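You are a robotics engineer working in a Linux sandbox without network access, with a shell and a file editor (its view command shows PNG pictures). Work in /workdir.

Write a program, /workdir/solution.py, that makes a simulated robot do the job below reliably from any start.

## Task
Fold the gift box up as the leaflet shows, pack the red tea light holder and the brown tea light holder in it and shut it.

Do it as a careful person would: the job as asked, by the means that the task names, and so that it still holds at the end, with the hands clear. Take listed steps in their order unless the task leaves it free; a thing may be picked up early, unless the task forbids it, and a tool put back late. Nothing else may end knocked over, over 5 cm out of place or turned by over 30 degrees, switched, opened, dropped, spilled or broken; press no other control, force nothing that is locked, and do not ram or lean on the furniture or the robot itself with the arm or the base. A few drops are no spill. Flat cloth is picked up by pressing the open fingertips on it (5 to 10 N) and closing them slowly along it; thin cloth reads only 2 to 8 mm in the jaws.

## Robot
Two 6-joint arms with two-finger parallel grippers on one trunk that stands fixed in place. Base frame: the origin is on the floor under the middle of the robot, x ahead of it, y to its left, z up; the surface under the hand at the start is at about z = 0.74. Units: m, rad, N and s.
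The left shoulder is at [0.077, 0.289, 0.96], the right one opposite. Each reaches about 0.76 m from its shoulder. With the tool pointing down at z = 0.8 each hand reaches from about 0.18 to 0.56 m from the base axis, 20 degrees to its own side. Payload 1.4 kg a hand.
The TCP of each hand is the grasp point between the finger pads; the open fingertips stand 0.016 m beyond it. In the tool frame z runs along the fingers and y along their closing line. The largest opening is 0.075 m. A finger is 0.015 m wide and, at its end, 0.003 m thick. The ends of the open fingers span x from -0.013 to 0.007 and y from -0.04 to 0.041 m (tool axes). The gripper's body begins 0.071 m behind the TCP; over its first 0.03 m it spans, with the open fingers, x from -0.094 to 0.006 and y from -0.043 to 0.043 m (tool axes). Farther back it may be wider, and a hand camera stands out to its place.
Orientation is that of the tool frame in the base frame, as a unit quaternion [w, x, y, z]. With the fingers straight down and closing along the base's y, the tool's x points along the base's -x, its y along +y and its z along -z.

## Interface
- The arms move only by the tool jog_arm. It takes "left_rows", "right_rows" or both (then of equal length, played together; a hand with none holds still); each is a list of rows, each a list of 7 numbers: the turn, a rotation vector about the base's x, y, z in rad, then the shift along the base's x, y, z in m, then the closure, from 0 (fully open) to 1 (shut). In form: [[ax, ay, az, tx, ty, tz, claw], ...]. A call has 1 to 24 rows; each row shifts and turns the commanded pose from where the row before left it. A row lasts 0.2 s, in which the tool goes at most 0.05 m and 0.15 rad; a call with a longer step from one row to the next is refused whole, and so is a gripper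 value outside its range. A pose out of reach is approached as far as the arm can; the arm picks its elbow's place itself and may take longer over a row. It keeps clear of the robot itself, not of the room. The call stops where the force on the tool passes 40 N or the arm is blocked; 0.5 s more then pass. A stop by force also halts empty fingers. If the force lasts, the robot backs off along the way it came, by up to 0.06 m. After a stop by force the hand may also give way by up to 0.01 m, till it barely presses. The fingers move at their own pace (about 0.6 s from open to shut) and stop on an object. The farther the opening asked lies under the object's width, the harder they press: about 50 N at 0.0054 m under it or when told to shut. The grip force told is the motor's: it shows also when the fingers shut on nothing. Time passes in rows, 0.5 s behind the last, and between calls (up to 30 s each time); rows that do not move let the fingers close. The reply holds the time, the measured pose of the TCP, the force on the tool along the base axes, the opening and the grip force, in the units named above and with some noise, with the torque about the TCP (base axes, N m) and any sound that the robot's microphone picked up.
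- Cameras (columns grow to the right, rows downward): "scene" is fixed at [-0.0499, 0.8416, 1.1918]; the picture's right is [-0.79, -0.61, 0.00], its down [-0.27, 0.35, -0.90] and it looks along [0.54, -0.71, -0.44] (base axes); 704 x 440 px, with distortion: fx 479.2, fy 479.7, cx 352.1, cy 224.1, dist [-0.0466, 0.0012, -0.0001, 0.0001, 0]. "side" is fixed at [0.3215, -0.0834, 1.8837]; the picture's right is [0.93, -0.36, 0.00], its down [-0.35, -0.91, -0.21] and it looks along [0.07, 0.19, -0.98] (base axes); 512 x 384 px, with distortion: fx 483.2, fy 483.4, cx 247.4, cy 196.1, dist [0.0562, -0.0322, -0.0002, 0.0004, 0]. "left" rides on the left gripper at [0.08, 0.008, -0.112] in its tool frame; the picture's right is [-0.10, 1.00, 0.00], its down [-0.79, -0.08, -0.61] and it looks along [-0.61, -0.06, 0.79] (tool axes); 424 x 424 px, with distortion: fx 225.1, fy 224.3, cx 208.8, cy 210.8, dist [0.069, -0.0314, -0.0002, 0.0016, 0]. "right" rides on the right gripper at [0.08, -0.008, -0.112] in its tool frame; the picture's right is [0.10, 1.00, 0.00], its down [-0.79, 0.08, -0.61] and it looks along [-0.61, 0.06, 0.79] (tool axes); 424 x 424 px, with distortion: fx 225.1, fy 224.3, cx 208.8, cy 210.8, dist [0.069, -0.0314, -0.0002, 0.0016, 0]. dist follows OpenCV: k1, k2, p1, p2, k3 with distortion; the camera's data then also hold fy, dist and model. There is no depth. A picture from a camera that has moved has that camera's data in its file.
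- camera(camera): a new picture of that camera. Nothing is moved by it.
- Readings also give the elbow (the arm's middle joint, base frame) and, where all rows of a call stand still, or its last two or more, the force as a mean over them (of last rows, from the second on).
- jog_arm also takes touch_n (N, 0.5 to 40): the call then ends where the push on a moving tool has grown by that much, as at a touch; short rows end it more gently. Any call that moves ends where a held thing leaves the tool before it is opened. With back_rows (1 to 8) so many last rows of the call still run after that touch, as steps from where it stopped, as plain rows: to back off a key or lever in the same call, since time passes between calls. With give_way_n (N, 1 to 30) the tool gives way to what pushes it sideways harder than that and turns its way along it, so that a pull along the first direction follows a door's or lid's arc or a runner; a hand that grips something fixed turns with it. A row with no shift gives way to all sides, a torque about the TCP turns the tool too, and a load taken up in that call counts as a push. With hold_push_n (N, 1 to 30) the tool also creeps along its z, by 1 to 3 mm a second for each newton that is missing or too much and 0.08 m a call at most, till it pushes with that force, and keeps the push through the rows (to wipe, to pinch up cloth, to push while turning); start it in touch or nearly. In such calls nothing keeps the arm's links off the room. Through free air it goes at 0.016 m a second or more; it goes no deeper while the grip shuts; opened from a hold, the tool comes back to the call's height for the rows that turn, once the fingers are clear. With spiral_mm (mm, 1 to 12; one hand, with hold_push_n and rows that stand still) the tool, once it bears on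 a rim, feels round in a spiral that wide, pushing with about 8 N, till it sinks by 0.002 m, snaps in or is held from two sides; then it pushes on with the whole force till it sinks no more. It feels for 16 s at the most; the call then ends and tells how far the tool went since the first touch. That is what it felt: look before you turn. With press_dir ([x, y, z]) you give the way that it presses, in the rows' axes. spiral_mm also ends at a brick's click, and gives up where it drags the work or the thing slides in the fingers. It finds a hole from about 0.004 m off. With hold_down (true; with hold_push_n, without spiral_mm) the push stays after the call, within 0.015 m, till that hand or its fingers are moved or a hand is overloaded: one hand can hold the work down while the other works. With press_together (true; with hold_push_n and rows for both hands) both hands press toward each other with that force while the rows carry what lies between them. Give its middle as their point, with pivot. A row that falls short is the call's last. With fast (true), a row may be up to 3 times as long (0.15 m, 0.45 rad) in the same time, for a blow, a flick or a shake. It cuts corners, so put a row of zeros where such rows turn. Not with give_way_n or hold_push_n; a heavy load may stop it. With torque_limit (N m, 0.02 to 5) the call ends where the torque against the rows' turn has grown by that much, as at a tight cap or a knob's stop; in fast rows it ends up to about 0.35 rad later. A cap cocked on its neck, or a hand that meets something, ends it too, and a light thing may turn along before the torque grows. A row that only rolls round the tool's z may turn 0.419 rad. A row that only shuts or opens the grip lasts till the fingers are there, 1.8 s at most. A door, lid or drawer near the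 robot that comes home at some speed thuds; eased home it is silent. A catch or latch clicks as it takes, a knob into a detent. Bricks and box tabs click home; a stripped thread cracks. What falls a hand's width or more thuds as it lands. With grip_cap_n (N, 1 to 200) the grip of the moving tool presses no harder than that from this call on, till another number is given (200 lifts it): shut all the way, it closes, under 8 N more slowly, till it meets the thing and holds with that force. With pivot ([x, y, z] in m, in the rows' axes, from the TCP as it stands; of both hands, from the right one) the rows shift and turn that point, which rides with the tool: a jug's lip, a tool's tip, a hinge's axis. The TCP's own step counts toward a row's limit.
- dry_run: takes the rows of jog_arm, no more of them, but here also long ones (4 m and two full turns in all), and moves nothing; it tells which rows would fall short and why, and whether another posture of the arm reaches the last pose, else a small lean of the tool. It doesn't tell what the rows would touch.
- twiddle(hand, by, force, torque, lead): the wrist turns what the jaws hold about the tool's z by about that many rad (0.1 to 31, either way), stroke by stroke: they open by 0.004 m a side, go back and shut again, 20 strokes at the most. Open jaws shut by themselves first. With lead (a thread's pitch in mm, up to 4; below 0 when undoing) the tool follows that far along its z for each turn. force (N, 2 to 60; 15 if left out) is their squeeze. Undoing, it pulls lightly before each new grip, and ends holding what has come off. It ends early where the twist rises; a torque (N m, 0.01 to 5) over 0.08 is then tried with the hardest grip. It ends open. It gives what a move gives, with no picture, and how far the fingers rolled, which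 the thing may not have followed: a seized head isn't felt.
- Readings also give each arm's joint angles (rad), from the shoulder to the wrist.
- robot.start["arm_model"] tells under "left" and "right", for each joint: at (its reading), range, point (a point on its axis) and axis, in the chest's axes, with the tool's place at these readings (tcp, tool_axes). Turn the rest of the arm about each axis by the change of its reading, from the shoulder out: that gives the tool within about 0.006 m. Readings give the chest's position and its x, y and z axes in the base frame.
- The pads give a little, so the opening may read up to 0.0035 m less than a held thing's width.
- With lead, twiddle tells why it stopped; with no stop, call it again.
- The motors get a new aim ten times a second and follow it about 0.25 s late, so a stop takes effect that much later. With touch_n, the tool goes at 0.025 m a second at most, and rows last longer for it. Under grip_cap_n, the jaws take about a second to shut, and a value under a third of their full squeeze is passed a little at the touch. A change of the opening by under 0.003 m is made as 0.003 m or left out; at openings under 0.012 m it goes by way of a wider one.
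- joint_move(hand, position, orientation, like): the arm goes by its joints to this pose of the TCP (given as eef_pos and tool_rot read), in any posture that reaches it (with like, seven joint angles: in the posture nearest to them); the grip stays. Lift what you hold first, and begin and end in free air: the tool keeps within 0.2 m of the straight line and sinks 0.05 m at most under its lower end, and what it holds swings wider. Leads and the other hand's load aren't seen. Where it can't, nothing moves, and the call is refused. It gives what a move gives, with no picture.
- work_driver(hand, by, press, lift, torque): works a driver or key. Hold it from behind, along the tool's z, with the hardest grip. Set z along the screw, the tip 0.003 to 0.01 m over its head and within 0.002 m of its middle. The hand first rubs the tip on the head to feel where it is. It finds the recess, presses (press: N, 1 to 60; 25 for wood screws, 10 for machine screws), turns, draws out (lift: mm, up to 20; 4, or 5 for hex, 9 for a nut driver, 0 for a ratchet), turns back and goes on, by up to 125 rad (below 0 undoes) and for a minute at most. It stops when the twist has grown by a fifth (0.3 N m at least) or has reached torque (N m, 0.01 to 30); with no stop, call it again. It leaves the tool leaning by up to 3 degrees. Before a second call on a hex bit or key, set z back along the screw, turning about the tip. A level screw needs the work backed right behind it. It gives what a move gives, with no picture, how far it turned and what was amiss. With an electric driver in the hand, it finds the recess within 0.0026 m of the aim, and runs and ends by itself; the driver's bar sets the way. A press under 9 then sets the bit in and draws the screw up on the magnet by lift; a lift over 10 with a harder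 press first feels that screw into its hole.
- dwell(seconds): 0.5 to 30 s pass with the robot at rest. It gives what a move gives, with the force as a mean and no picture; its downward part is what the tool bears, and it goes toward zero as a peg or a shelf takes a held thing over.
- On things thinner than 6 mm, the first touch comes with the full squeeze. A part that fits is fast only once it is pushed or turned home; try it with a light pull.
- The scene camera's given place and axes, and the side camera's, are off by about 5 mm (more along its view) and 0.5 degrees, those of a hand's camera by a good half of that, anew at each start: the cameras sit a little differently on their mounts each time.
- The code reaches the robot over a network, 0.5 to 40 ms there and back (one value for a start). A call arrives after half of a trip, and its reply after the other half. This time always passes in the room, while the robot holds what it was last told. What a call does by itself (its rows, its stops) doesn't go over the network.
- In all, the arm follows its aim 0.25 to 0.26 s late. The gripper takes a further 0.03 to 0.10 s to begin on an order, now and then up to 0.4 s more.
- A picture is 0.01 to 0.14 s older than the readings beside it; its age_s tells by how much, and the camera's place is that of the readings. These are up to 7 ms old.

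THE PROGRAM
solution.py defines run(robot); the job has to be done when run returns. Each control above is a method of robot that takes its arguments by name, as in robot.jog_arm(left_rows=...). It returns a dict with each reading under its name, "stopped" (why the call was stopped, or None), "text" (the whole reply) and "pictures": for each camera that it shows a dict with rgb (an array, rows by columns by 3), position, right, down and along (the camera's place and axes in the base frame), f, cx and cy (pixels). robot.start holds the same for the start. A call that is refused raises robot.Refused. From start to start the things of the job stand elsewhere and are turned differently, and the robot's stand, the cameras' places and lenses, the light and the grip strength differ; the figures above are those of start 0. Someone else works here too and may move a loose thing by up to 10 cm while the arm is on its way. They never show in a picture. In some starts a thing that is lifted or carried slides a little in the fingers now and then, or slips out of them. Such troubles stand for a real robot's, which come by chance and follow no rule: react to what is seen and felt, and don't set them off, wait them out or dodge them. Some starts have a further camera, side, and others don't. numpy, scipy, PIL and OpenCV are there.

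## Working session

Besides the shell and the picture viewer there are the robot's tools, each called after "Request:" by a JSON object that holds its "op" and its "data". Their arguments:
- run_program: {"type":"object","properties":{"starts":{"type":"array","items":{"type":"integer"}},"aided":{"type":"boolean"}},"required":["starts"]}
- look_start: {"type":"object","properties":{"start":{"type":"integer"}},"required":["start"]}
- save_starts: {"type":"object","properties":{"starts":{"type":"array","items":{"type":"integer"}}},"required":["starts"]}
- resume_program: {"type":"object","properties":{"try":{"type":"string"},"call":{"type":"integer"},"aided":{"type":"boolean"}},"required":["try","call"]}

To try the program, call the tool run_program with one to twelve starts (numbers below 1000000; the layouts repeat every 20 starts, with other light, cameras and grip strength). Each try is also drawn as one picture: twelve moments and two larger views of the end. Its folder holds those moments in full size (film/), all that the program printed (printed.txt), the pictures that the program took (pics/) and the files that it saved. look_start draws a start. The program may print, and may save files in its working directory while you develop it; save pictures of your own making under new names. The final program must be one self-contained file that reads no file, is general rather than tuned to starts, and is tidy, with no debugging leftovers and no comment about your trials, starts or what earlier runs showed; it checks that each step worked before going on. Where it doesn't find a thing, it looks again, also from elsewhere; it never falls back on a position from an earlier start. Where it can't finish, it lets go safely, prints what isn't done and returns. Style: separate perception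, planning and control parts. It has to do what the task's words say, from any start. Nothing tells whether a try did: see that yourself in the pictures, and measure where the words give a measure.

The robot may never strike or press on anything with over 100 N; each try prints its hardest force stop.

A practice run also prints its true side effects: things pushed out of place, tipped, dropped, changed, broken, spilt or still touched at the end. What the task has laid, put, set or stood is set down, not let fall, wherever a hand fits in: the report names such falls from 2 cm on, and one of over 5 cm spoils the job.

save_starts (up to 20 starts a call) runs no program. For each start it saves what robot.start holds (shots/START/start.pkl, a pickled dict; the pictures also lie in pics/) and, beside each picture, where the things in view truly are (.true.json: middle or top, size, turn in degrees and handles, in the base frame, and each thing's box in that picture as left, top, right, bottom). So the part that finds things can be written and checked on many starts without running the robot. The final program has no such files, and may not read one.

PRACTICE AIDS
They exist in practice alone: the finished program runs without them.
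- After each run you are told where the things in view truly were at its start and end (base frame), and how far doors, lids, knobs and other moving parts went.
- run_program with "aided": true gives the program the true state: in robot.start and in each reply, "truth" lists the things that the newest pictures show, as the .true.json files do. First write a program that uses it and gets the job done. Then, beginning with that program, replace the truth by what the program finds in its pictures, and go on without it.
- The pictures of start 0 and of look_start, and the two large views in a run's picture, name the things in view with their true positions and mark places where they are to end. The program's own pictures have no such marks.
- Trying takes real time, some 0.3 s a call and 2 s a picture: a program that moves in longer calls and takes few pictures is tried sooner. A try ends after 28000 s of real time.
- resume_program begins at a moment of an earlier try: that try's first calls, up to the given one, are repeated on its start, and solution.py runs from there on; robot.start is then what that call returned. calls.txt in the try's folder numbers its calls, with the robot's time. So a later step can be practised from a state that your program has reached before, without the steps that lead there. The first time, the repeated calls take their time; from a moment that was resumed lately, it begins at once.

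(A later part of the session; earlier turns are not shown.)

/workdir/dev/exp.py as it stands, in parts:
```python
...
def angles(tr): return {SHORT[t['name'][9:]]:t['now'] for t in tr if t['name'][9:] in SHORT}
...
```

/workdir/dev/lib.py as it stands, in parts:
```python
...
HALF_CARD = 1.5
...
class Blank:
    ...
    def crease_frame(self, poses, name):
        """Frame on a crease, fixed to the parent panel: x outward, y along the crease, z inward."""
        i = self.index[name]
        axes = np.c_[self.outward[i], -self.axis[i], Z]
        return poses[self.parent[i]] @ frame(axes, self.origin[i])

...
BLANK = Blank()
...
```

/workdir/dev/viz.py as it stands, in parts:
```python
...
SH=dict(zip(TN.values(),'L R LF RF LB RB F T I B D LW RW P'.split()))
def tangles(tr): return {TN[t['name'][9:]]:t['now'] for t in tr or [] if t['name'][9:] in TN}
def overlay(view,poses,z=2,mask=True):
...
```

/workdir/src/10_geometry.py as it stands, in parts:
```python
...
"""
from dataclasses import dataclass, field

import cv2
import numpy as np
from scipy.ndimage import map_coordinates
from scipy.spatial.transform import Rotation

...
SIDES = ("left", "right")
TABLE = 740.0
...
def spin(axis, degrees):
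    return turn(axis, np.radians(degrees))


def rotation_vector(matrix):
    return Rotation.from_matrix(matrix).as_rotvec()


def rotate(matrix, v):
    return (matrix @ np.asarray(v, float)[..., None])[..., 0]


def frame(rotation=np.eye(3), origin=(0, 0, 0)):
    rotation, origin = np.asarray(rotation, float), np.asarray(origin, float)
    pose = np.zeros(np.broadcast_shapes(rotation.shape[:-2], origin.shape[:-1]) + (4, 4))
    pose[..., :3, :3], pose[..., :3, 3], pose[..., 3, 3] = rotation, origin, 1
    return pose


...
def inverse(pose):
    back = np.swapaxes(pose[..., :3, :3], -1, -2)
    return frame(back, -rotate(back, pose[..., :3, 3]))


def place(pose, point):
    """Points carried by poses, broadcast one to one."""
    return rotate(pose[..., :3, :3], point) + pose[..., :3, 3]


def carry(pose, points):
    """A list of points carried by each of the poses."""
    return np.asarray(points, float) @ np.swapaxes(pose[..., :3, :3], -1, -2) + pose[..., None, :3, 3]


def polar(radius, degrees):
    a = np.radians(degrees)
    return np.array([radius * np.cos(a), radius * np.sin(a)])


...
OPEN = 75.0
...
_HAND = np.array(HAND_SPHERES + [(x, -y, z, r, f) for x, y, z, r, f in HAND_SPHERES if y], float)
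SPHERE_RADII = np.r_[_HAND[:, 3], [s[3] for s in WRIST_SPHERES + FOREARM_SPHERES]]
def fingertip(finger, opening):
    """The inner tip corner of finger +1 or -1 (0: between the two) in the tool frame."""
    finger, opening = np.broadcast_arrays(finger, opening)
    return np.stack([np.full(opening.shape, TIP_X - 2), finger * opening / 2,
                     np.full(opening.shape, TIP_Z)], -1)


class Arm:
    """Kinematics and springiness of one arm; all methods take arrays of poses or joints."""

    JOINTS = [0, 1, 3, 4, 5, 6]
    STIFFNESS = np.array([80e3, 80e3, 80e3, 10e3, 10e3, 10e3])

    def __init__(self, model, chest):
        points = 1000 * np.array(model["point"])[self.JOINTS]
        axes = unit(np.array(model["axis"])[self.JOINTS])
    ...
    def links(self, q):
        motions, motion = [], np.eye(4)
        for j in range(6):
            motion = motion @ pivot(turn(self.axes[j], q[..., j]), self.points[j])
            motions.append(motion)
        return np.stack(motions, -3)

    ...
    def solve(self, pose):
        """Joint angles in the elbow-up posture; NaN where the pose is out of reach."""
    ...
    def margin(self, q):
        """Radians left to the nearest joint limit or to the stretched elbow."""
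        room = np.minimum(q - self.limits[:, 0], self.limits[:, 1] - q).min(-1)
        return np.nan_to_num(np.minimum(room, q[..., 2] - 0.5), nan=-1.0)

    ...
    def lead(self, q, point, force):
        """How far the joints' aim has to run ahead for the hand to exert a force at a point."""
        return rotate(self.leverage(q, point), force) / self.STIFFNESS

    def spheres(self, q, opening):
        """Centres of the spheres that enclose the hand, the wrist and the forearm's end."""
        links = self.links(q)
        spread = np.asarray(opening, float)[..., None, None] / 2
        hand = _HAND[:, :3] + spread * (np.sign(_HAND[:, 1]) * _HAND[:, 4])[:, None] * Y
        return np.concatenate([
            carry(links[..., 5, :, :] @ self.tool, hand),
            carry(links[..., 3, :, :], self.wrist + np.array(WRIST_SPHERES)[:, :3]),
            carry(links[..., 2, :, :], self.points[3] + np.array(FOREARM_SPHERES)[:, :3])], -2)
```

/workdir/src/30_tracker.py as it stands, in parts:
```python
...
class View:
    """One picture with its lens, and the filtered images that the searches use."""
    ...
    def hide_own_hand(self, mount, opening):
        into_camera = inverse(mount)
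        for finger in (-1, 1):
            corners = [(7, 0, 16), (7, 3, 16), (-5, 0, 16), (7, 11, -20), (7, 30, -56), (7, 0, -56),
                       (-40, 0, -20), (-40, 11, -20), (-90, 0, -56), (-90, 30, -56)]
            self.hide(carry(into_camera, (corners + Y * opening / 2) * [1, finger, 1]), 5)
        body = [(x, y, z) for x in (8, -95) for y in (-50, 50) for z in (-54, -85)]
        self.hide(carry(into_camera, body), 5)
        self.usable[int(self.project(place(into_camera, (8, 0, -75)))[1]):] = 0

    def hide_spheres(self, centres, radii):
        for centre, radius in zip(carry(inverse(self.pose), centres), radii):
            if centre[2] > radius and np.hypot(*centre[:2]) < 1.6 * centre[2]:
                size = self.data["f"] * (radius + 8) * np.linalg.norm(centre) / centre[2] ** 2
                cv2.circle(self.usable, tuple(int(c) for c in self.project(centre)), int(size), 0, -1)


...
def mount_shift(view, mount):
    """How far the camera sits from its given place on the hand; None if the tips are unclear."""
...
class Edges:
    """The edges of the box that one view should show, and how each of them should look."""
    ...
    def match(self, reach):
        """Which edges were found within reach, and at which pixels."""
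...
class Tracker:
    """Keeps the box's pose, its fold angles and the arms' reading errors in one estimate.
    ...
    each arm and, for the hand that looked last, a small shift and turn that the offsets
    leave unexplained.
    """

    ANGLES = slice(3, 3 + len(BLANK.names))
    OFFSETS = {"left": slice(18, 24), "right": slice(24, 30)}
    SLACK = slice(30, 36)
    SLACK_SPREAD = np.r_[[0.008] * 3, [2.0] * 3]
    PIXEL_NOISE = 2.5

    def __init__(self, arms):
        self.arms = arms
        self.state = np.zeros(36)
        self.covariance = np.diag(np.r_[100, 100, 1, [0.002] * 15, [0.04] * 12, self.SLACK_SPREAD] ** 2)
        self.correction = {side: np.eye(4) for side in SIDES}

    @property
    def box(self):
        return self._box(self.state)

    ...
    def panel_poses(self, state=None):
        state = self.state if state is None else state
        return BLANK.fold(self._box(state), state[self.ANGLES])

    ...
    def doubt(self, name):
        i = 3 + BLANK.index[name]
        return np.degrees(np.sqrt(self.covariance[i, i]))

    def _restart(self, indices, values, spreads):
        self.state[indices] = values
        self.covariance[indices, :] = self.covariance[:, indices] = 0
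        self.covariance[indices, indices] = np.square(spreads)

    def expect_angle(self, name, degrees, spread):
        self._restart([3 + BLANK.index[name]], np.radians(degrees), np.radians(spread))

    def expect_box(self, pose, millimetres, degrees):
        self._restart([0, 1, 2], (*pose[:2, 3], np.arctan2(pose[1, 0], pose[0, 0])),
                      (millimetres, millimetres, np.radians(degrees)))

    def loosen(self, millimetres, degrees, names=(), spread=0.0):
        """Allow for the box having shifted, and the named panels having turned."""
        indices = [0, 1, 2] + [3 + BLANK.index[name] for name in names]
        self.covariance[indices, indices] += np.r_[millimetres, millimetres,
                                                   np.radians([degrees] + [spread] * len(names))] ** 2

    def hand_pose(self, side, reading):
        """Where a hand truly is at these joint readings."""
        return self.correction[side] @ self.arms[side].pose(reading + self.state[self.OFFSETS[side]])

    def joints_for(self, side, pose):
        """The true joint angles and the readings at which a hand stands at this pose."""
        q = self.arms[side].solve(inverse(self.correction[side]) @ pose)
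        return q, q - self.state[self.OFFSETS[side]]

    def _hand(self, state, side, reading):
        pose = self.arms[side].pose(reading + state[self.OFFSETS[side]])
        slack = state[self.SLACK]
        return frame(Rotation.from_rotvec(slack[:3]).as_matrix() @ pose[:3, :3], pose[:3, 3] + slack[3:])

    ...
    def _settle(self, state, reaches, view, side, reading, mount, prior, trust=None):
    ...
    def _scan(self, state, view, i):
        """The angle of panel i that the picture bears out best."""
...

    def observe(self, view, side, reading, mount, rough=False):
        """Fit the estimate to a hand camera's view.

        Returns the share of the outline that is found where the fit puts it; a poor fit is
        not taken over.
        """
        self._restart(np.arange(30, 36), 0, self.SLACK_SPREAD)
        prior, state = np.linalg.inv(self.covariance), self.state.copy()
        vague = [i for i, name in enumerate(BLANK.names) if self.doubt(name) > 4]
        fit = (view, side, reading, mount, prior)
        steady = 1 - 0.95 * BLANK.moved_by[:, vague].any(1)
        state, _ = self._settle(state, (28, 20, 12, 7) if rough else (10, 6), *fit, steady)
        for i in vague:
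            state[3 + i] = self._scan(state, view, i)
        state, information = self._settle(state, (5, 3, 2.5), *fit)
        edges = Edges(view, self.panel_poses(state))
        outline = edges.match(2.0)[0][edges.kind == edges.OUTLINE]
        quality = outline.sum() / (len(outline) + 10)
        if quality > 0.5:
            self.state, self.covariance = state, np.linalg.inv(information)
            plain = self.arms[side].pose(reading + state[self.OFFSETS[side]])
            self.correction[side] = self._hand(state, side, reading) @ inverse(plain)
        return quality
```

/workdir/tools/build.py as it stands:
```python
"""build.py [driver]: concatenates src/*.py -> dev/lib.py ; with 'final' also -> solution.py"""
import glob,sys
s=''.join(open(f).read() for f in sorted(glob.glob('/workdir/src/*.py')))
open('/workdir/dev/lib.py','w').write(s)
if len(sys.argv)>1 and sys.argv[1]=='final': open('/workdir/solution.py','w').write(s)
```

View /workdir/view/a.png

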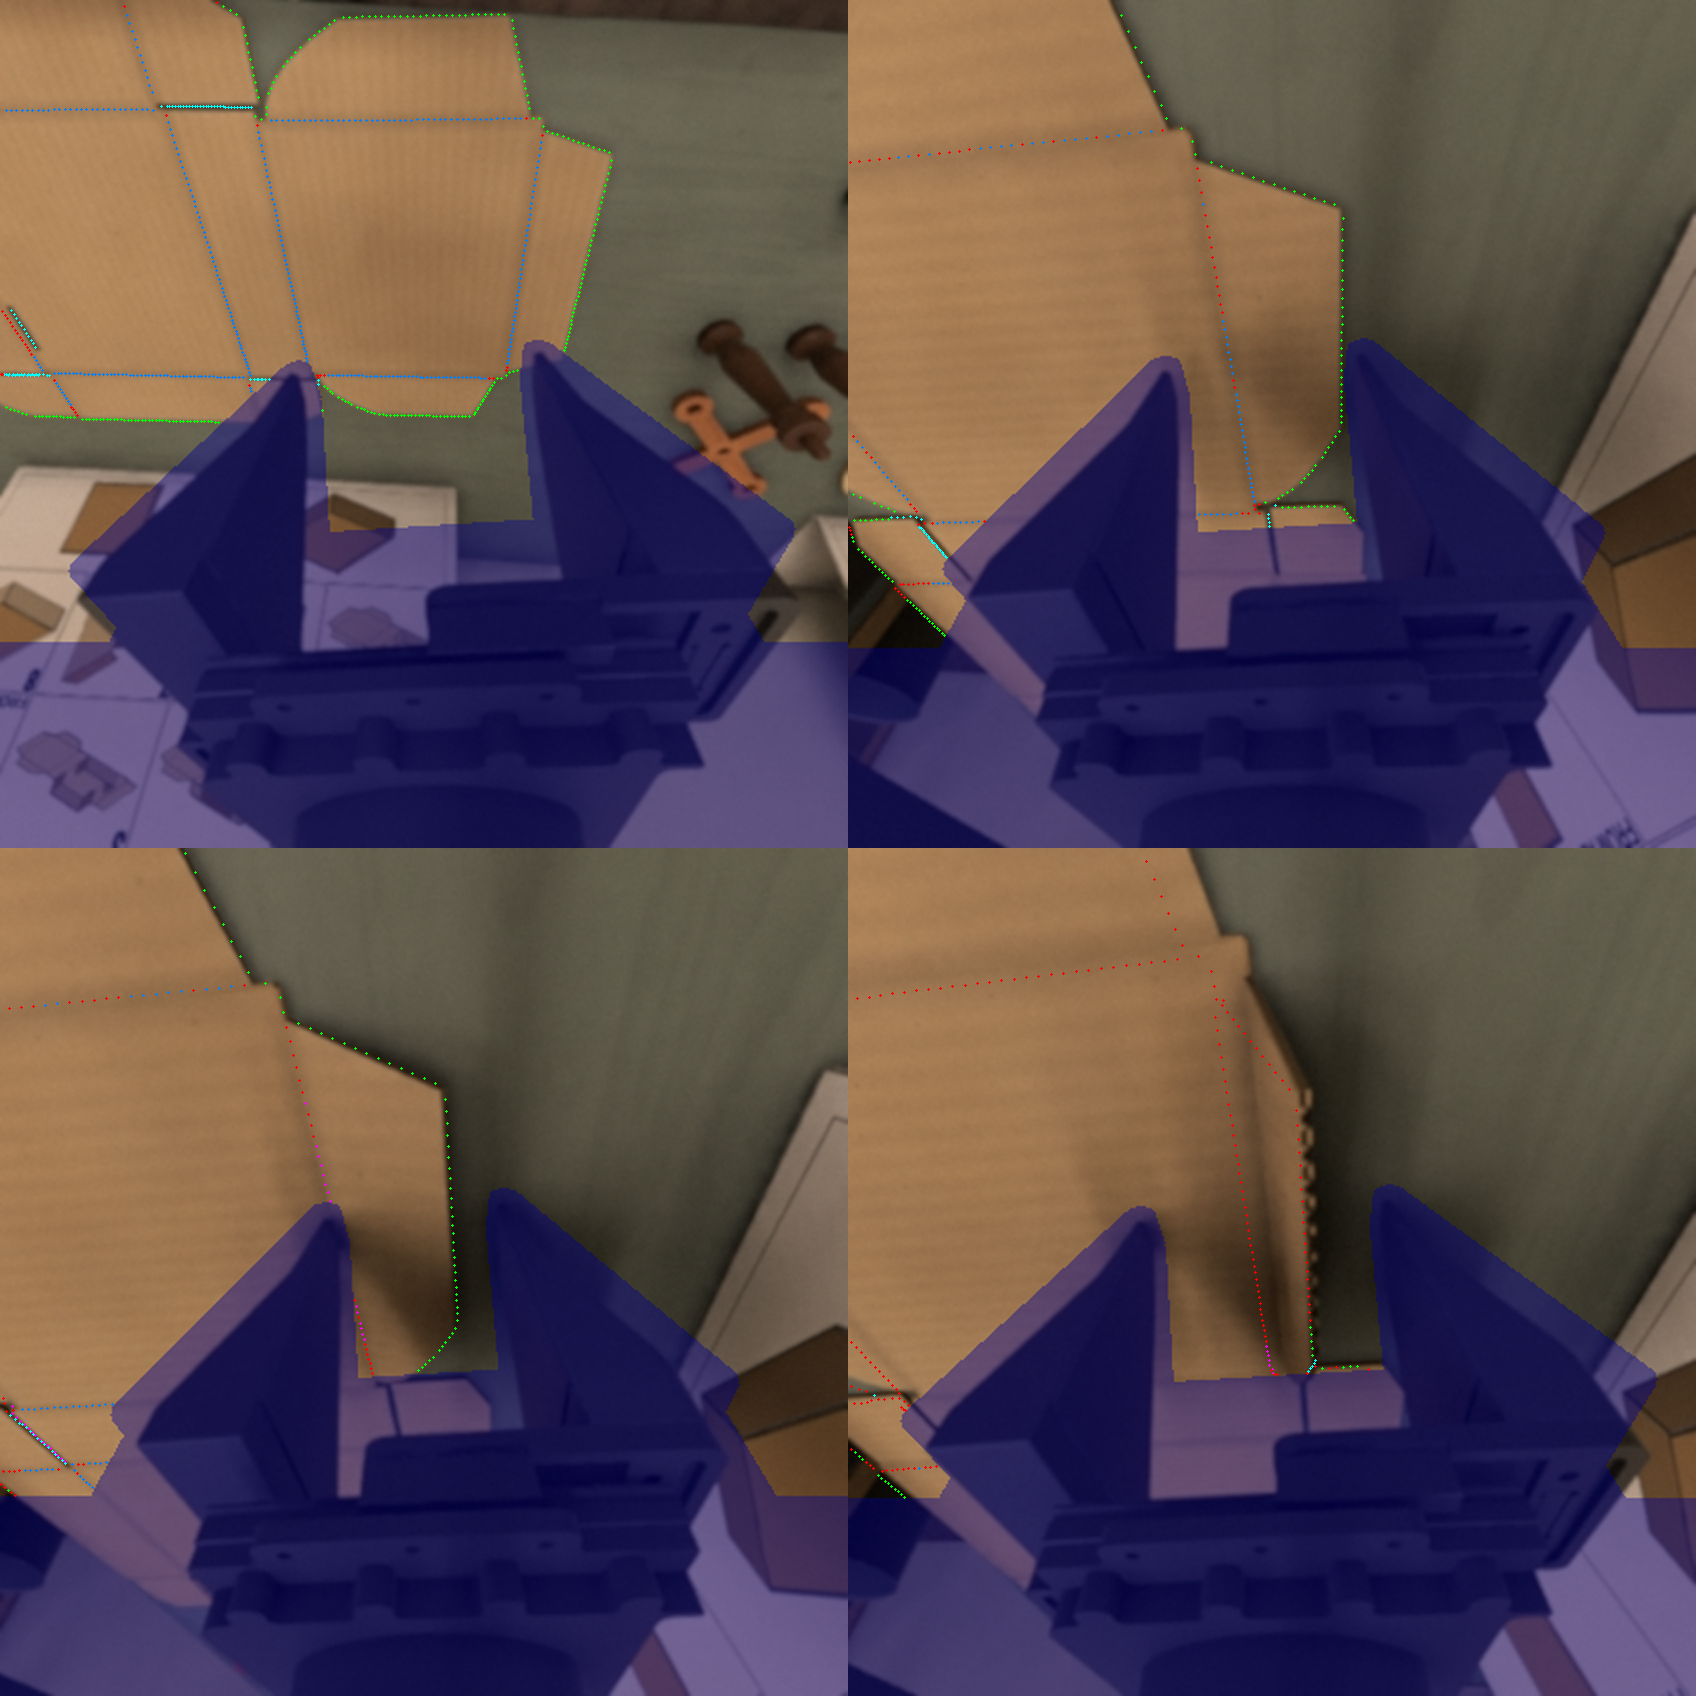

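```bash
cd /workdir/src
python3 - <<'E'
s=open('30_tracker.py').read()
a=s.index('    def observe(self, view')
s=s[:a]+'''    def _fit(self, reaches, view, *rest):
        """One attempt from the present estimate: its quality, state and information."""
        vague = [i for i, name in enumerate(BLANK.names) if self.doubt(name) > 4]
        steady = 1 - 0.95 * BLANK.moved_by[:, vague].any(1)
        state, _ = self._settle(self.state.copy(), reaches, view, *rest, steady)
        for i in vague:
            state[3 + i] = self._scan(state, view, i)
        state, information = self._settle(state, (5, 3, 2.5), view, *rest)
        edges = Edges(view, self.panel_poses(state))
        outline = edges.match(2.0)[0][edges.kind == edges.OUTLINE]
        return outline.sum() / (len(outline) + 10), state, information

    def observe(self, view, side, reading, mount):
        """Fit the estimate to a hand camera's view.

        Returns the share of the outline that is found where the fit puts it; a poor fit is
        not taken over.
        """
        self._restart(np.arange(30, 36), 0, self.SLACK_SPREAD)
        prior, fits = np.linalg.inv(self.covariance), []
        for reaches in ((10, 6), (28, 20, 12, 7)):
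            fits.append(self._fit(reaches, view, side, reading, mount, prior))
            if fits[-1][0] > 0.8:
                break
        quality, state, information = max(fits, key=lambda fit: fit[0])
        hand = self._hand(state, side, reading)
        view.pose = hand @ mount
        if quality > self.GOOD_FIT:
            self.state, self.covariance = state, np.linalg.inv(information)
            self.correction[side] = hand @ inverse(self.arms[side].pose(reading + state[self.OFFSETS[side]]))
        return quality
'''
s=s.replace("    PIXEL_NOISE = 2.5\n","    PIXEL_NOISE = 2.5\n    GOOD_FIT = 0.5\n")
s=s.replace("for z in (-54, -85)]","for z in (-61, -85)]").replace("(7, 30, -56), (7, 0, -56)","(7, 33, -60), (7, 0, -60)")
open('30_tracker.py','w').write(s)
E
cat > 40_scene.py <<'E'


class Room:
    """What stands on the table round the box."""

    def __init__(self, front, back):
        self.front, self.back = front, back

    def clearance(self, points):
        return (self.back - points[..., 0]) * 0.93 + (points[..., 2] - TABLE) * 0.37
E
cat > 50_planning.py <<'E'


# ======================================================================================
# Planning
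# ======================================================================================

@dataclass
class Aim:
    """A pose of a hand, its opening, and the force that it exerts at a point of the tool."""

    pose: np.ndarray
    opening: float
    force: np.ndarray = field(default_factory=lambda: np.zeros(3))
    point: np.ndarray = field(default_factory=lambda: fingertip(0, 0.0))

    def moved(self, motion):
        return Aim(motion @ self.pose, self.opening, rotate(motion[:3, :3], self.force), self.point)

    def raised(self, height):
        return Aim(frame(origin=Z * height) @ self.pose, self.opening, point=self.point)


def attitude(flip, roll=0.0, pitch=0.0):
    """Fingers down and closing along x, finger `flip` towards +x.

    Roll lifts that finger by turning about y; pitch leans the hand about its closing line.
    """
    return spin(-Y, roll) @ np.c_[flip * Y, flip * X, -Z] @ spin(Y, pitch)


def tip_aim(site, at, rotation, opening, finger=0, force=(0, 0, 0), squeeze=0.0):
    """The aim that puts a fingertip at a point; point, rotation and force are in the site's frame."""
    point = fingertip(finger, opening)
    point[0] = 4.0 if rotation[2, 0] < 0.05 else -3.0
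    local = Aim(frame(rotation, at - rotate(rotation, point)), max(opening - squeeze, 0.0),
                np.array(force, float), point)
    return local.moved(site)


def body_clearance(centres):
    """Clearance from the robot's own base plate, as its guard reckons it."""
    beyond = np.stack([centres[..., 0] - 168, np.maximum(784 - centres[..., 2], centres[..., 2] - 877)], -1)
    distance = np.linalg.norm(np.maximum(beyond, 0), axis=-1) + np.minimum(beyond.max(-1), 0)
    return (distance - SPHERE_RADII).min(-1) + 16


def arm_clearance(centres, others):
    """Clearance between two arms, as the robot's guard reckons it."""
    distance = np.linalg.norm(centres[..., :, None, :] - others[..., None, :, :], axis=-1)
    return (distance - SPHERE_RADII[:, None] - SPHERE_RADII).min((-1, -2)) + 16


class Planner:
    """Rates aims by how much room the arm has there: 1 is ample, 0 just touches a limit."""

    def __init__(self, tracker, room):
        self.tracker, self.room = tracker, room

    def joints(self, side, aims, motions=np.eye(4)):
        """True and commanded joint angles for the aims, carried along by each of the motions."""
        motions = motions[..., None, :, :]
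        poses = motions @ np.array([aim.pose for aim in aims])
        forces = rotate(motions[..., :3, :3], [aim.force for aim in aims])
        true, reading = self.tracker.joints_for(side, poses)
        return true, reading + self.tracker.arms[side].lead(true, place(poses, [aim.point for aim in aims]), forces)

    def room_at(self, side, true, commanded, openings):
        arm = self.tracker.arms[side]
        room = np.minimum(arm.margin(commanded), arm.margin(true)) / 0.12
        fit = room > 0
        openings = np.broadcast_to(openings, room.shape)[fit]
        guard = body_clearance(arm.spheres(commanded[fit], openings)) / 20
        things = (self.room.clearance(arm.spheres(true[fit], openings)) - SPHERE_RADII).min(-1) / 15
        room[fit] = np.minimum(room[fit], np.minimum(guard, things))
        return np.minimum(room, 1.0)

    def card_room(self, aims, touched=()):
        """Room between the hand and the table or the raised panels that it is not to touch."""
        points = place(self.tracker.panel_poses()[BLANK.face_panel], BLANK.face_point)
        points = points[(points[:, 2] > TABLE + 8) & ~np.isin(BLANK.face_panel, [BLANK.index[n] for n in touched])]
        centres = np.array([carry(aim.pose, hand_spheres(aim.opening)) for aim in aims])
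        radii = SPHERE_RADII[:centres.shape[1]]
        room = (centres[..., 2] - radii - TABLE)[:, radii > 10].min()
        if len(points):
            room = min(room, (cKDTree(points).query(centres)[0] - radii).min())
        return min((room + 2) / 8, 1.0)

    def merits(self, side, options, motions=np.eye(4)):
        """For each motion of the box and each option, the least room along its aims."""
        aims = [aim for option in options for aim in option.aims]
        room = self.room_at(side, *self.joints(side, aims, motions), [aim.opening for aim in aims])
        starts = np.cumsum([0] + [len(option.aims) for option in options[:-1]])
        room = np.minimum(np.minimum.reduceat(room, starts, -1), [option.room for option in options])
        return np.where(room > 0.15, room - [option.cost for option in options], -np.inf)

    def choose(self, options, sides=SIDES):
        """The best hand and option, with the merit of that choice."""
        merits = np.array([self.merits(side, options) for side in sides])
        i, k = np.unravel_index(merits.argmax(), merits.shape)
        return sides[i], options[k], merits[i, k]

    def route(self, side, reading, aim, opening, others):
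        """Aims that lead through free air from the present joint readings to the aim."""
        arm, start = self.tracker.arms[side], self.tracker.hand_pose(side, reading)
        best, best_room = None, -np.inf
        for height in (0, 60, 100, 140, 180):
            poses = [start, aim.pose]
            if height:
                poses[1:1] = [frame(origin=Z * max(TABLE + height - p[2, 3], 0)) @ p for p in poses]
            corners = self.tracker.joints_for(side, np.array(poses))[1]
            if np.isnan(corners).any():
                continue
            path = np.concatenate([np.linspace(a, b, 2 + int(abs(b - a).max() / 0.06))[1:]
                                   for a, b in zip(corners, corners[1:])])
            aims = [Aim(pose, opening) for pose in self.tracker.hand_pose(side, path)]
            true = path + self.tracker.state[Tracker.OFFSETS[side]]
            room = min(self.room_at(side, true, path, opening).min(), self.card_room(aims),
                       arm_clearance(arm.spheres(path, opening), others).min() / 20)
            if room > best_room + 0.05:
                best, best_room = aims, room
            if room > 0.9:
                break
        return best, best_room


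@dataclass
class Option:
    """One way of doing a step: the choices made, its key aims, and how it is rated."""

    choice: object
    aims: list
    cost: float = 0.0
    room: float = 1.0


@dataclass
class Stroke:
    """One hand folds a panel: the inner finger pins its parent down while the outer one swings it up.

    Points are in the crease's frame.  The hand rolls about the inner fingertip, which stands
    `inset` inside the crease.
    """

    length: float
    flip: int
    pitch: float
    along: float
    roll: float

    PRESS = 28.0

    def inset(self, angle):
        return min(67 - polar(self.length, angle)[0], 48.0)

    def gap(self, inset, roll, angle):
        """The opening at which the outer finger holds the panel at this angle, and the lever it has."""
        radii = np.linspace(0, self.length, 97)
        face = np.outer(radii, polar(1, angle)) + polar(HALF_CARD, angle - 90) + (inset, -HALF_CARD)
        across = np.where(face @ polar(1, roll + 90) >= -3.0 * (angle < 90), face @ polar(1, roll), -np.inf)
        return across.max(), radii[across.argmax()]

    def dragged(self, inset, start, start_roll, roll):
        """The angle that the panel reaches if its edge sticks to the finger while the hand rolls."""
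        height = (polar(self.length, start) + (inset, -HALF_CARD)) @ polar(1, start_roll + 90)
        lift = height - np.array([inset, -HALF_CARD]) @ polar(1, roll + 90)
        return roll + np.degrees(np.arcsin(min(lift / self.length, 1.0)))

    def aim(self, site, inset, roll, opening, press=0.0, push=0.0, squeeze=0.0):
        return tip_aim(site, (-inset, self.along, HALF_CARD), attitude(self.flip, roll, self.pitch),
                       opening, -self.flip, (-push, 0, -press), squeeze)

    def key_aims(self, site):
        first = self.inset(0)
        return [self.aim(site, first, -3, OPEN).raised(55), self.aim(site, first, -3, OPEN, self.PRESS, 4),
                self.aim(site, first, self.roll, 55, self.PRESS, 5), self.aim(site, 45, self.roll, 60, self.PRESS, 5),
                self.aim(site, 45, self.roll, 25, self.PRESS, 5)]


STROKES = {"side": (47.9, (0, -25, 25, -50, 50)), "wing": (39.7, (0, -15, 15)),
           "flap": (39.3, (0, -30, 30)), "wall top": (52.0, (0, -15, 15, -74, 74))}


def stroke_options(planner, name):
    length, places = next(value for key, value in STROKES.items() if name.endswith(key))
    site = BLANK.crease_frame(planner.tracker.panel_poses(), name)
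    touched = [n for n, moved in zip(BLANK.names, BLANK.moved_by[:, BLANK.index[name]]) if moved]
    options = []
    for flip, pitch, along, roll in product((1, -1), (0, -12, 12, -24, 24), places, (38, 32)):
        stroke = Stroke(length, flip, pitch, along, roll)
        aims = stroke.key_aims(site)
        cost = abs(pitch) / 100 + abs(along) / 400 + (38 - roll) / 30
        options.append(Option(stroke, aims, cost, planner.card_room(aims, touched)))
    return options
E
cat > 60_control.py <<'E'


# ======================================================================================
# Control
# ======================================================================================

class Halted(Exception):
    """The robot stopped a move or could not follow it."""


class Body:
    """Moves the arms to aims and takes pictures, keeping the tracker in step."""

    def __init__(self, robot):
        self.robot, self.reply = robot, robot.start
        self.arms = {side: Arm(robot.start["arm_model"][side], robot.start["chest position"]) for side in SIDES}
        self.tracker = Tracker(self.arms)
        self.planner = Planner(self.tracker, None)
        self.command = {side: self.read_pose(side) for side in SIDES}
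        self.wanted_opening = {side: OPEN for side in SIDES}
        self.mount_shifts = {side: [] for side in SIDES}

    def read_pose(self, side):
        w, x, y, z = self.reply[side + "_tool_rot"]
        return frame(Rotation.from_quat([x, y, z, w]).as_matrix(), 1000 * np.array(self.reply[side + "_eef_pos"]))

    def reading(self, side):
        q = self.arms[side].solve(self.read_pose(side))
        return np.array(self.reply[side + "_joint angles"])[Arm.JOINTS] if np.isnan(q).any() else q

    def opening(self, side):
        return 1000 * self.reply[side + "_gripper_width"]

    def pose(self, side):
        return self.tracker.hand_pose(side, self.reading(side))

    def here(self, side):
        return Aim(self.pose(side), self.wanted_opening[side])

    def force(self, side, point):
        """The force that a point of the tool exerts, judged by how far the joints trail their aim."""
        arm, q = self.arms[side], self.reading(side)
        torque = Arm.STIFFNESS * (arm.solve(self.command[side]) - q)
        weight = 1 / np.array([0.4, 0.7, 0.5, 0.06, 0.06, 0.08])
        leverage = arm.leverage(q, place(arm.pose(q), point))
        return np.linalg.lstsq(leverage * weight[:, None], np.nan_to_num(torque) * weight, rcond=None)[0]

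    def _rows(self, side, aims, step):
        rows, commanded = [], self.planner.joints(side, aims)[1]
        if np.isnan(commanded).any():
            raise Halted("an aim is out of reach")
        for aim, goal in zip(aims, self.arms[side].pose(commanded)):
            swing = rotation_vector(goal[:3, :3] @ self.command[side][:3, :3].T)
            shift = goal[:3, 3] - self.command[side][:3, 3]
            count = int(max(np.linalg.norm(swing) / 0.14, np.linalg.norm(shift) / step)) + 1
            for opening in np.linspace(self.wanted_opening[side], aim.opening, count + 1)[1:]:
                rows.append([*swing / count, *shift / count / 1000, np.clip(1 - opening / OPEN, 0, 1)])
            self.command[side], self.wanted_opening[side] = goal, aim.opening
        return np.array(rows).tolist()

    def move(self, side, aims, step=8.0, grip=None):
        """Go through the aims, by at most `step` a row, with the grip limited to `grip` newtons."""
        rows = self._rows(side, aims, step)
        options = {} if grip is None else {"grip_cap_n": grip}
        for first in range(0, len(rows), 24):
            self.reply = self.robot.jog_arm(**{side + "_rows": rows[first:first + 24]}, **options)
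            trouble = self.reply["stopped"] or next((v for k, v in self.reply.items() if "reach" in k), None)
            if trouble:
                self.command[side] = self.read_pose(side)
                raise Halted(trouble)

    def travel(self, side, aim):
        """Go through free air to an aim."""
        other = SIDES[side == "left"]
        others = self.arms[other].spheres(self.reading(other), self.opening(other))
        route, room = self.planner.route(side, self.reading(side), aim, aim.opening, others)
        if room < -0.5:
            raise Halted("no free way")
        self.move(side, route, 45.0)

    def wait(self, seconds):
        if seconds >= 0.5:
            self.reply = self.robot.dwell(seconds=float(min(seconds, 30)))

    def view(self, side):
        """A new picture from a hand's camera, with the camera's place on the hand."""
        view = View(self.robot.camera(camera=side)["pictures"][side])
        mount, shifts = inverse(self.read_pose(side)) @ view.pose, self.mount_shifts[side]
        if self.opening(side) > OPEN - 0.5 and len(shifts) < 7 and self.pose(side)[2, 3] > TABLE + 50:
            shifts += [shift for shift in [mount_shift(view, mount)] if shift is not None]
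        if shifts:
            mount = frame(origin=np.median(shifts, 0)) @ mount
        view.pose = self.pose(side) @ mount
        view.hide_own_hand(mount, self.opening(side))
        other = SIDES[side == "left"]
        true = self.reading(other) + self.tracker.state[Tracker.OFFSETS[other]]
        view.hide_spheres(self.arms[other].spheres(true, self.opening(other)), SPHERE_RADII)
        return view, mount

    def look(self, side):
        """Bring the estimate up to date from a hand's camera; tells whether the box was recognised."""
        view, mount = self.view(side)
        return self.tracker.observe(view, side, self.reading(side), mount) > Tracker.GOOD_FIT

    def park(self, side):
        way = 1 if side == "left" else -1
        self.travel(side, tip_aim(np.eye(4), (235, way * 520, 925), spin(Z, way * 55 + 90) @ attitude(1), OPEN))
E
cat > 70_job.py <<'E'


# ======================================================================================
# The job
# ======================================================================================

def rest_angle(reached, held):
    """Where a crease comes to rest after having been bent to an angle and held there for a while."""
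    return reached - (10 + 0.4 * reached) * (0.76 + 0.26 * np.exp(-held / 15))


class Job:
    def __init__(self, robot):
        self.body = Body(robot)
        self.tracker, self.planner = self.body.tracker, self.body.planner

    def site(self, name):
        return BLANK.crease_frame(self.tracker.panel_poses(), name)

    def stroke(self, side, name, stroke, goal, hold):
        """Swing a panel towards an angle with one hand and let it go again."""
        body, site, start = self.body, self.site(name), self.tracker.angle(name)
        inset, first_roll = stroke.inset(start), -3.0 if start < 8 else 0.0
        touch = stroke.aim(site, inset, first_roll, OPEN, 3)
        body.move(side, [touch.raised(10)], 20)
        body.move(side, [touch], 5)
        body.move(side, [stroke.aim(site, inset, first_roll, OPEN, stroke.PRESS)], 9)
        gap = stroke.gap(inset, first_roll, start)[0]
        body.move(side, [stroke.aim(site, inset, first_roll, gap, stroke.PRESS, 3, 6)], grip=16)
        inset = -place(inverse(site) @ body.pose(side), fingertip(-stroke.flip, body.opening(side)))[0]
        note("grip", inset, gap, body.opening(side))
        aims, angle = [], start
        for roll in np.linspace(first_roll, stroke.roll, 9)[1:]:
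            angle = min(stroke.dragged(inset, start, first_roll, roll), goal)
            aims.append(stroke.aim(site, inset, roll, stroke.gap(inset, roll, angle)[0], stroke.PRESS, 5,
                                   6 if angle < goal - 15 else 1))
        for further in np.arange(goal, angle, -8)[::-1] if angle > stroke.roll + 45 else ():
            gap, lever = stroke.gap(inset, stroke.roll, further)
            if lever > 24:
                angle = further
                aims.append(stroke.aim(site, inset, stroke.roll, gap, stroke.PRESS, 4, 1))
        body.move(side, aims, 12)
        note("top", angle, aims[-1].opening)
        held = hold if angle > goal - 1 else 0
        body.wait(held)
        note("held")
        body.move(side, [stroke.aim(site, inset, stroke.roll * 0.7, min(body.opening(side) + 25, OPEN), 18),
                         stroke.aim(site, inset, 0, OPEN, 8)], 12)
        body.move(side, [stroke.aim(site, inset, 0, OPEN).raised(35)], 15)
        self.tracker.expect_angle(name, max(rest_angle(angle, held), start), 10)
        self.tracker.loosen(3, 1)
        body.look(side)
        note("rest", rest_angle(angle, held))
        return angle

    def fold_up(self, name, low, high):
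        """Crease a panel until it rests between two angles."""
        side, option, merit = self.planner.choose(stroke_options(self.planner, name))
        note(name, side, option.choice, merit)
        self.body.park(SIDES[side == "left"])
        self.body.travel(side, option.aims[0])
        self.body.look(side)
        hold = 20
        goal = brentq(lambda a: rest_angle(a, hold) - (low + high) / 2, 0, 200)
        for _ in range(7):
            reached = self.stroke(side, name, option.choice, goal, hold)
            if self.tracker.angle(name) >= low:
                break
            if reached > goal - 1:
                goal += ((low + high) / 2 - self.tracker.angle(name)) / 0.7
        self.body.move(side, [self.body.here(side).raised(35)], 20)
E
python3 - <<'E'
s=open('10_geometry.py').read()
s=s.replace("from dataclasses import dataclass, field\n","from dataclasses import dataclass, field\nfrom itertools import product\n")
s=s.replace("from scipy.spatial.transform","from scipy.optimize import brentq\nfrom scipy.spatial import cKDTree\nfrom scipy.spatial.transform")
s=s.replace('''class Arm:''','''def hand_spheres(opening):
    spread = np.asarray(opening, float)[..., None, None] / 2
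    return _HAND[:, :3] + spread * (np.sign(_HAND[:, 1]) * _HAND[:, 4])[:, None] * Y


class Arm:''')
s=s.replace('''        spread = np.asarray(opening, float)[..., None, None] / 2
        hand = _HAND[:, :3] + spread * (np.sign(_HAND[:, 1]) * _HAND[:, 4])[:, None] * Y
        return np.concatenate([
            carry(links[..., 5, :, :] @ self.tool, hand),''','''        return np.concatenate([
            carry(links[..., 5, :, :] @ self.tool, hand_spheres(opening)),''')
open('10_geometry.py','w').write(s)
E
cd /workdir
cat > dev/harness.py <<'E'
"""dev wrapper: logs calls, truth, overlays; checkpoints for resume"""
import pickle,time,traceback,os,sys
from viz import *
import lib
np.set_printoptions(precision=1,suppress=True,linewidth=200)
class Rec:
    def __init__(s,robot,n=0):
        s.robot=robot;s.start=robot.start;s.Refused=robot.Refused;s.n=n;s.truth={};s.box=None;s.extra=[];s.seen(robot.start)
    def seen(s,r):
        s.truth.update(tangles(r.get('truth')))
        for t in r.get('truth') or []:
            if t['name']=='gift box': s.box=(round(t['centre'][0]*1000),round(t['centre'][1]*1000),round(t['centre'][2]*1000)-741,t['yaw'],t['tilt'])
        std={'stopped','text','clock','truth','pictures','chest position','chest axes','taken','arm_model'}
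        s.extra+=[(s.n,k,v) for k,v in r.items() if k not in std and not k.startswith(('left_','right_')) and 'joints allow' not in k]
    def __getattr__(s,name):
        f=getattr(s.robot,name)
        def g(**k):
            s.n+=1;r=f(**k);s.seen(r);return r
        return g
class H:
    job=None;rec=None;out=None;last='left';looks=[];verbose=False
def p(*a): print(*a,file=H.out,flush=True)
def fmt(a): return f'{a:.1f}' if isinstance(a,(float,np.floating)) else str(a.round(1)) if isinstance(a,np.ndarray) else str(a)
def status():
    b=H.job.body;s=H.last;T=b.tracker;pt=getattr(H,'pt',fingertip(0,0.))
    M=inverse(T.box)@b.pose(s);F=T.box[:3,:3].T@b.force(s,pt);ex=H.rec.extra;H.rec.extra=[]
    return f"{s[0]} {fmt(place(M,pt))} F{F.round().astype(int)} w{b.opening(s):.0f} | "+' '.join(f'{SH[k]}{v:.0f}' for k,v in H.rec.truth.items() if abs(v)>1.5 and (H.watch is None or SH[k] in H.watch))+(f' {ex}' if ex else '')
H.watch=None
def note(*w): p(H.rec.n,*map(fmt,w),'|',status())
lib.note=note
_move=Body.move
def move(self,side,aims,*a,**k):
    H.last=side;H.pt=aims[-1].point
    try:_move(self,side,aims,*a,**k)
    except Halted as e: note('HALT',e);raise
    if H.verbose: note('.')
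Body.move=move
_obs=Tracker.observe
def observe(self,view,side,reading,mount):
    before=pickle.dumps((self.state,self.covariance));h0=inverse(self.box)@self.hand_pose(side,reading);a0=self.state[self.ANGLES].copy();vague=[n for n in BLANK.names if self.doubt(n)>2]
    q=_obs(self,view,side,reading,mount);h1=inverse(self.box)@self.hand_pose(side,reading);H.last=side
    cv2.imwrite(f'look{H.rec.n:03d}.jpg',overlay(view,self.panel_poses()))
    H.looks.append((H.rec.n,side,view.data,view.usable,reading,mount,before,dict(H.rec.truth),H.rec.box))
    tr=H.rec.truth
    p(H.rec.n,'  look',side[0],f'q{q:.2f} jump',(h1[:3,3]-h0[:3,3]).round().astype(int),' '.join(f'{SH[n]}{self.angle(n):.0f}~{self.doubt(n):.0f}({tr.get(n,np.nan):.0f})' for n in BLANK.names[1:] if n in vague or abs(self.angle(n)-tr.get(n,self.angle(n)))>3),'box',self.state[:2].round().astype(int),f'{np.degrees(self.state[2]):.0f}',H.rec.box)
    return q
Tracker.observe=observe
def mark(tag):
    b=H.job.body;r=b.robot;b.robot=None;rep=b.reply;b.reply={k:v for k,v in rep.items() if k!='pictures'}
    pickle.dump((H.job,H.rec.n,H.rec.truth),open(f'ck{H.rec.n}.pkl','wb'));b.robot=r;b.reply=rep
    p(H.rec.n,'=== MARK',tag,'t',rep['clock'])
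def begin(robot,ck=None):
    H.out=open('out.txt','w');H.rec=Rec(robot)
    if ck:
        H.job,H.rec.n,tr=pickle.load(open('/workdir/runs/'+ck,'rb'));H.job.body.robot=H.rec;H.rec.truth={**tr,**H.rec.truth}
    else: H.job=Job(H.rec)
    return H.job
def guarded(f):
    def run(robot):
        t=time.time()
        try: f(robot)
        except BaseException: p(traceback.format_exc()[-1500:])
        p('wall',round(time.time()-t),'clock',H.job.body.reply['clock'],'n',H.rec.n)
        pickle.dump(H.looks,open('looks.pkl','wb'))
    return run
def cheat(job,front,back):
    x,y,_,yaw,_=H.rec.box;job.tracker.expect_box(frame(spin(Z,yaw),(x,y,0)),3,1);job.planner.room=Room(front,back)
def snap(cam='scene'): 
    r=H.rec.camera(camera=cam);cv2.imwrite(f'snap{H.rec.n:03d}.jpg',r['pictures'][cam]['rgb'][...,::-1])
E
cat > solution.py <<'E'
import sys; sys.path.insert(0,'/workdir/dev')
from harness import *
@guarded
def run(robot):
    j=begin(robot);cheat(j,228,573);b=j.body
    for s in SIDES:
        b.travel(s,tip_aim(np.eye(4),(350,130 if s=='left' else -130,900),spin(Z,90)@attitude(1),OPEN));b.look(s);b.park(s)
    mark('seen')
    j.fold_up('far side',84,90);mark('far')
    j.fold_up('near side',84,90);mark('near')
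E
python3 tools/build.py; cat > /tmp/t2.py <<'E'
import sys,pickle,time; sys.path.insert(0,'/workdir/dev')
from viz import *
st=pickle.load(open('/workdir/shots/15/start.pkl','rb'))
class R: start=st
j=Job(R);j.tracker.expect_box(frame(spin(Z,3),(368,16,0)),3,1);j.planner.room=Room(228,573)
print(spin(Z,90)@attitude(1))
for n in('far side','near side','far wing','near wing','flap','wall top'):
    t=time.time();s,o,m=j.planner.choose(stroke_options(j.planner,n));print(n,s,o.choice,m,o.room,time.time()-t)
E
python3 /tmp/t2.py
```

```text
[[-1.00000000e+00  1.11022302e-16  0.00000000e+00]
 [ 1.11022302e-16  1.00000000e+00  0.00000000e+00]
 [ 0.00000000e+00  0.00000000e+00 -1.00000000e+00]]
far side left Stroke(length=47.9, flip=1, pitch=-12, along=0, roll=38) 0.88 1.0 0.10040807723999023
near side left Stroke(length=47.9, flip=-1, pitch=0, along=-25, roll=32) 0.7375 1.0 0.0978083610534668
far wing left Stroke(length=39.7, flip=1, pitch=0, along=0, roll=38) 1.0 1.0 0.06105637550354004
near wing left Stroke(length=39.7, flip=-1, pitch=12, along=0, roll=38) 0.88 1.0 0.06118202209472656
flap left Stroke(length=39.3, flip=1, pitch=0, along=0, roll=38) 1.0 1.0 0.060765743255615234
wall top right Stroke(length=52.0, flip=-1, pitch=-12, along=0, roll=38) 0.88 1.0 0.09973788261413574
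```

Request:
{"op": "run_program", "data": {"starts": [15], "aided": true}}

```text
start 15: the program ran to its end; ended at 32 s after 15 calls; force stops 0; side effects: gift is still touched; picture: runs/023_start15/film.png
truly, at the start (base frame, m): gift box middle [0.368, 0.016, 0.741], turned 3.0 degrees; tea light holder middle [0.296, -0.259, 0.749], turned -158.0 degrees; gift box inside top [0.368, 0.017, 0.743], turned 3.0 degrees; tea light holder middle [0.489, -0.215, 0.749], turned 74.0 degrees; gift box left side middle [0.257, 0.009, 0.741], turned to 0.0 degrees (shut 90.0, open 0.0); gift box inner wall middle [0.377, -0.144, 0.741], turned to 0.0 degrees (shut 90.0, open 0.0); maple band middle [0.325, -0.393, 0.746], turned -90.0 degrees; gift box left back ear middle [0.252, 0.114, 0.741], turned to 0.0 degrees (shut 90.0, open 0.0); mill head middle [0.435, -0.393, 0.759], turned -90.0 degrees; gift box wall top middle [0.376, -0.117, 0.741], turned to -0.0 degrees (shut 90.0, open 0.0); gift box left front ear middle [0.264, -0.098, 0.741], turned to -0.0 degrees (shut 90.0, open 0.0); gift box back wall middle [0.362, 0.121, 0.741], turned to -0.0 degrees (shut 90.0, open 0.0); gift box front wall middle [0.374, -0.09, 0.741], turned to -0.0 degrees (shut 90.0, open 0.0); gift box left lid wing middle [0.256, 0.219, 0.741], turned to 0.0 degrees (shut 90.0, open 0.0); mill collar middle [0.355, -0.488, 0.748], turned -90.0 degrees; gift box right front ear middle [0.484, -0.085, 0.741], turned to -0.0 degrees (shut 90.0, open 0.0)
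truly, at the end (base frame, m): gift box middle [0.368, 0.017, 0.741], turned 3.0 degrees; tea light holder middle [0.296, -0.259, 0.749], turned -158.0 degrees; gift box inside top [0.368, 0.018, 0.743], turned 3.0 degrees; tea light holder middle [0.489, -0.215, 0.749], turned 74.0 degrees; gift box right side middle [0.477, 0.023, 0.75], turned to 21.3 degrees (shut 90.0, open 0.0); gift box right back ear middle [0.471, 0.128, 0.75], turned to 0.1 degrees (shut 90.0, open 0.0); gift box right front ear middle [0.484, -0.084, 0.75], turned to 0.0 degrees (shut 90.0, open 0.0); gift box back wall middle [0.362, 0.122, 0.741], turned to 0.0 degrees (shut 90.0, open 0.0); gift box front wall middle [0.375, -0.089, 0.742], turned to -0.0 degrees (shut 90.0, open 0.0); gift box wall top middle [0.376, -0.116, 0.742], turned to -0.0 degrees (shut 90.0, open 0.0); gift box leaflet middle [0.632, 0.07, 0.887], turned -89.0 degrees; gift box inner wall middle [0.378, -0.143, 0.742], turned to -0.0 degrees (shut 90.0, open 0.0); gift box left side middle [0.258, 0.01, 0.742], turned to 0.0 degrees (shut 90.0, open 0.0); gift box right lid wing middle [0.456, 0.232, 0.741], turned to 0.0 degrees (shut 90.0, open 0.0); gift box lid middle [0.356, 0.223, 0.742], turned to -0.0 degrees (shut 90.0, open 0.0); gift box left back ear middle [0.252, 0.115, 0.742], turned to 0.0 degrees (shut 90.0, open 0.0)
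truly, parts that move: gift box left side turns from 90 (shut) to 0 (open) degrees: 0 at the start, 0 to 0 on the way, 0 at the end; gift box inner wall turns from 90 (shut) to 0 (open) degrees: 0 at the start, 0 to 0 on the way, -0 at the end; gift box left back ear turns from 90 (shut) to 0 (open) degrees: 0 at the start, 0 to 0 on the way, 0 at the end; gift box wall top turns from 90 (shut) to 0 (open) degrees: -0 at the start, -0 to -0 on the way, -0 at the end; gift box left front ear turns from 90 (shut) to 0 (open) degrees: -0 at the start, -0 to -0 on the way, -0 at the end; gift box back wall turns from 90 (shut) to 0 (open) degrees: -0 at the start, -0 to 0.1 on the way, 0 at the end; gift box front wall turns from 90 (shut) to 0 (open) degrees: -0 at the start, -0 to -0 on the way, -0 at the end; gift box left lid wing turns from 90 (shut) to 0 (open) degrees: 0 at the start, 0 to 0 on the way, 0 at the end
```

```bash
cd /workdir; cat > tools/o <<'E'
#!/bin/bash
d=$(ls -d /workdir/runs/* | tail -${1:-1} | head -1); echo $d; cat $d/out.txt
E
chmod +x tools/o; tools/o
```

```text
/workdir/runs/023_start15
2   look l q0.90 jump [  4 -10  -2]  box [369  16] 2 (368, 16, 0, 3.0, 0)
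5   look r q0.92 jump [0 4 1]  box [370  16] 2 (368, 16, 0, 3.0, 0)
6 === MARK seen t 14.2
6 far side left Stroke(length=47.9, flip=1, pitch=-12, along=0, roll=38) 0.9 | r [-154.1 -529.6  180. ] F[0 0 3] w75 | 
10   look l q0.89 jump [-13   0  -4]  box [374  11] 3 (368, 16, 0, 3.0, 0)
14 grip 20.8 67.1 64.6 | l [64.5  3.9 -5.1] F[ -3   1 -26] w65 | 
15 HALT stopped in row 15 (left hand): the arm was blocked (hand on something outside); the commanded pose is now the measured one | l [73.3  3.9 -3.5] F[0 0 0] w55 | R21 [(15, 'stops so far', 1), (15, 'stopped in row 15 (left hand)', 'the arm was blocked (hand on something outside); the commanded pose is now the measured one')]
Traceback (most recent call last):
  File "/workdir/dev/harness.py", line 61, in run
    try: f(robot)
         ~^^^^^^^
  File "solution.py", line 9, in run
    j.fold_up('far side',84,90);mark('far')
    ~~~~~~~~~^^^^^^^^^^^^^^^^^^
  File "/workdir/dev/lib.py", line 1049, in fold_up
    reached = self.stroke(side, name, option.choice, goal, hold)
  File "/workdir/dev/lib.py", line 1025, in stroke
    body.move(side, aims, 12)
    ~~~~~~~~~^^^^^^^^^^^^^^^^
  File "/workdir/dev/harness.py", line 34, in move
    try:_move(self,side,aims,*a,**k)
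        ~~~~~^^^^^^^^^^^^^^^^^^^^^^^
  File "/workdir/dev/lib.py", line 946, in move
    raise Halted(trouble)
lib.Halted: stopped in row 15 (left hand): the arm was blocked (hand on something outside); the commanded pose is now the measured one

wall 15 clock 32.5 n 15
```

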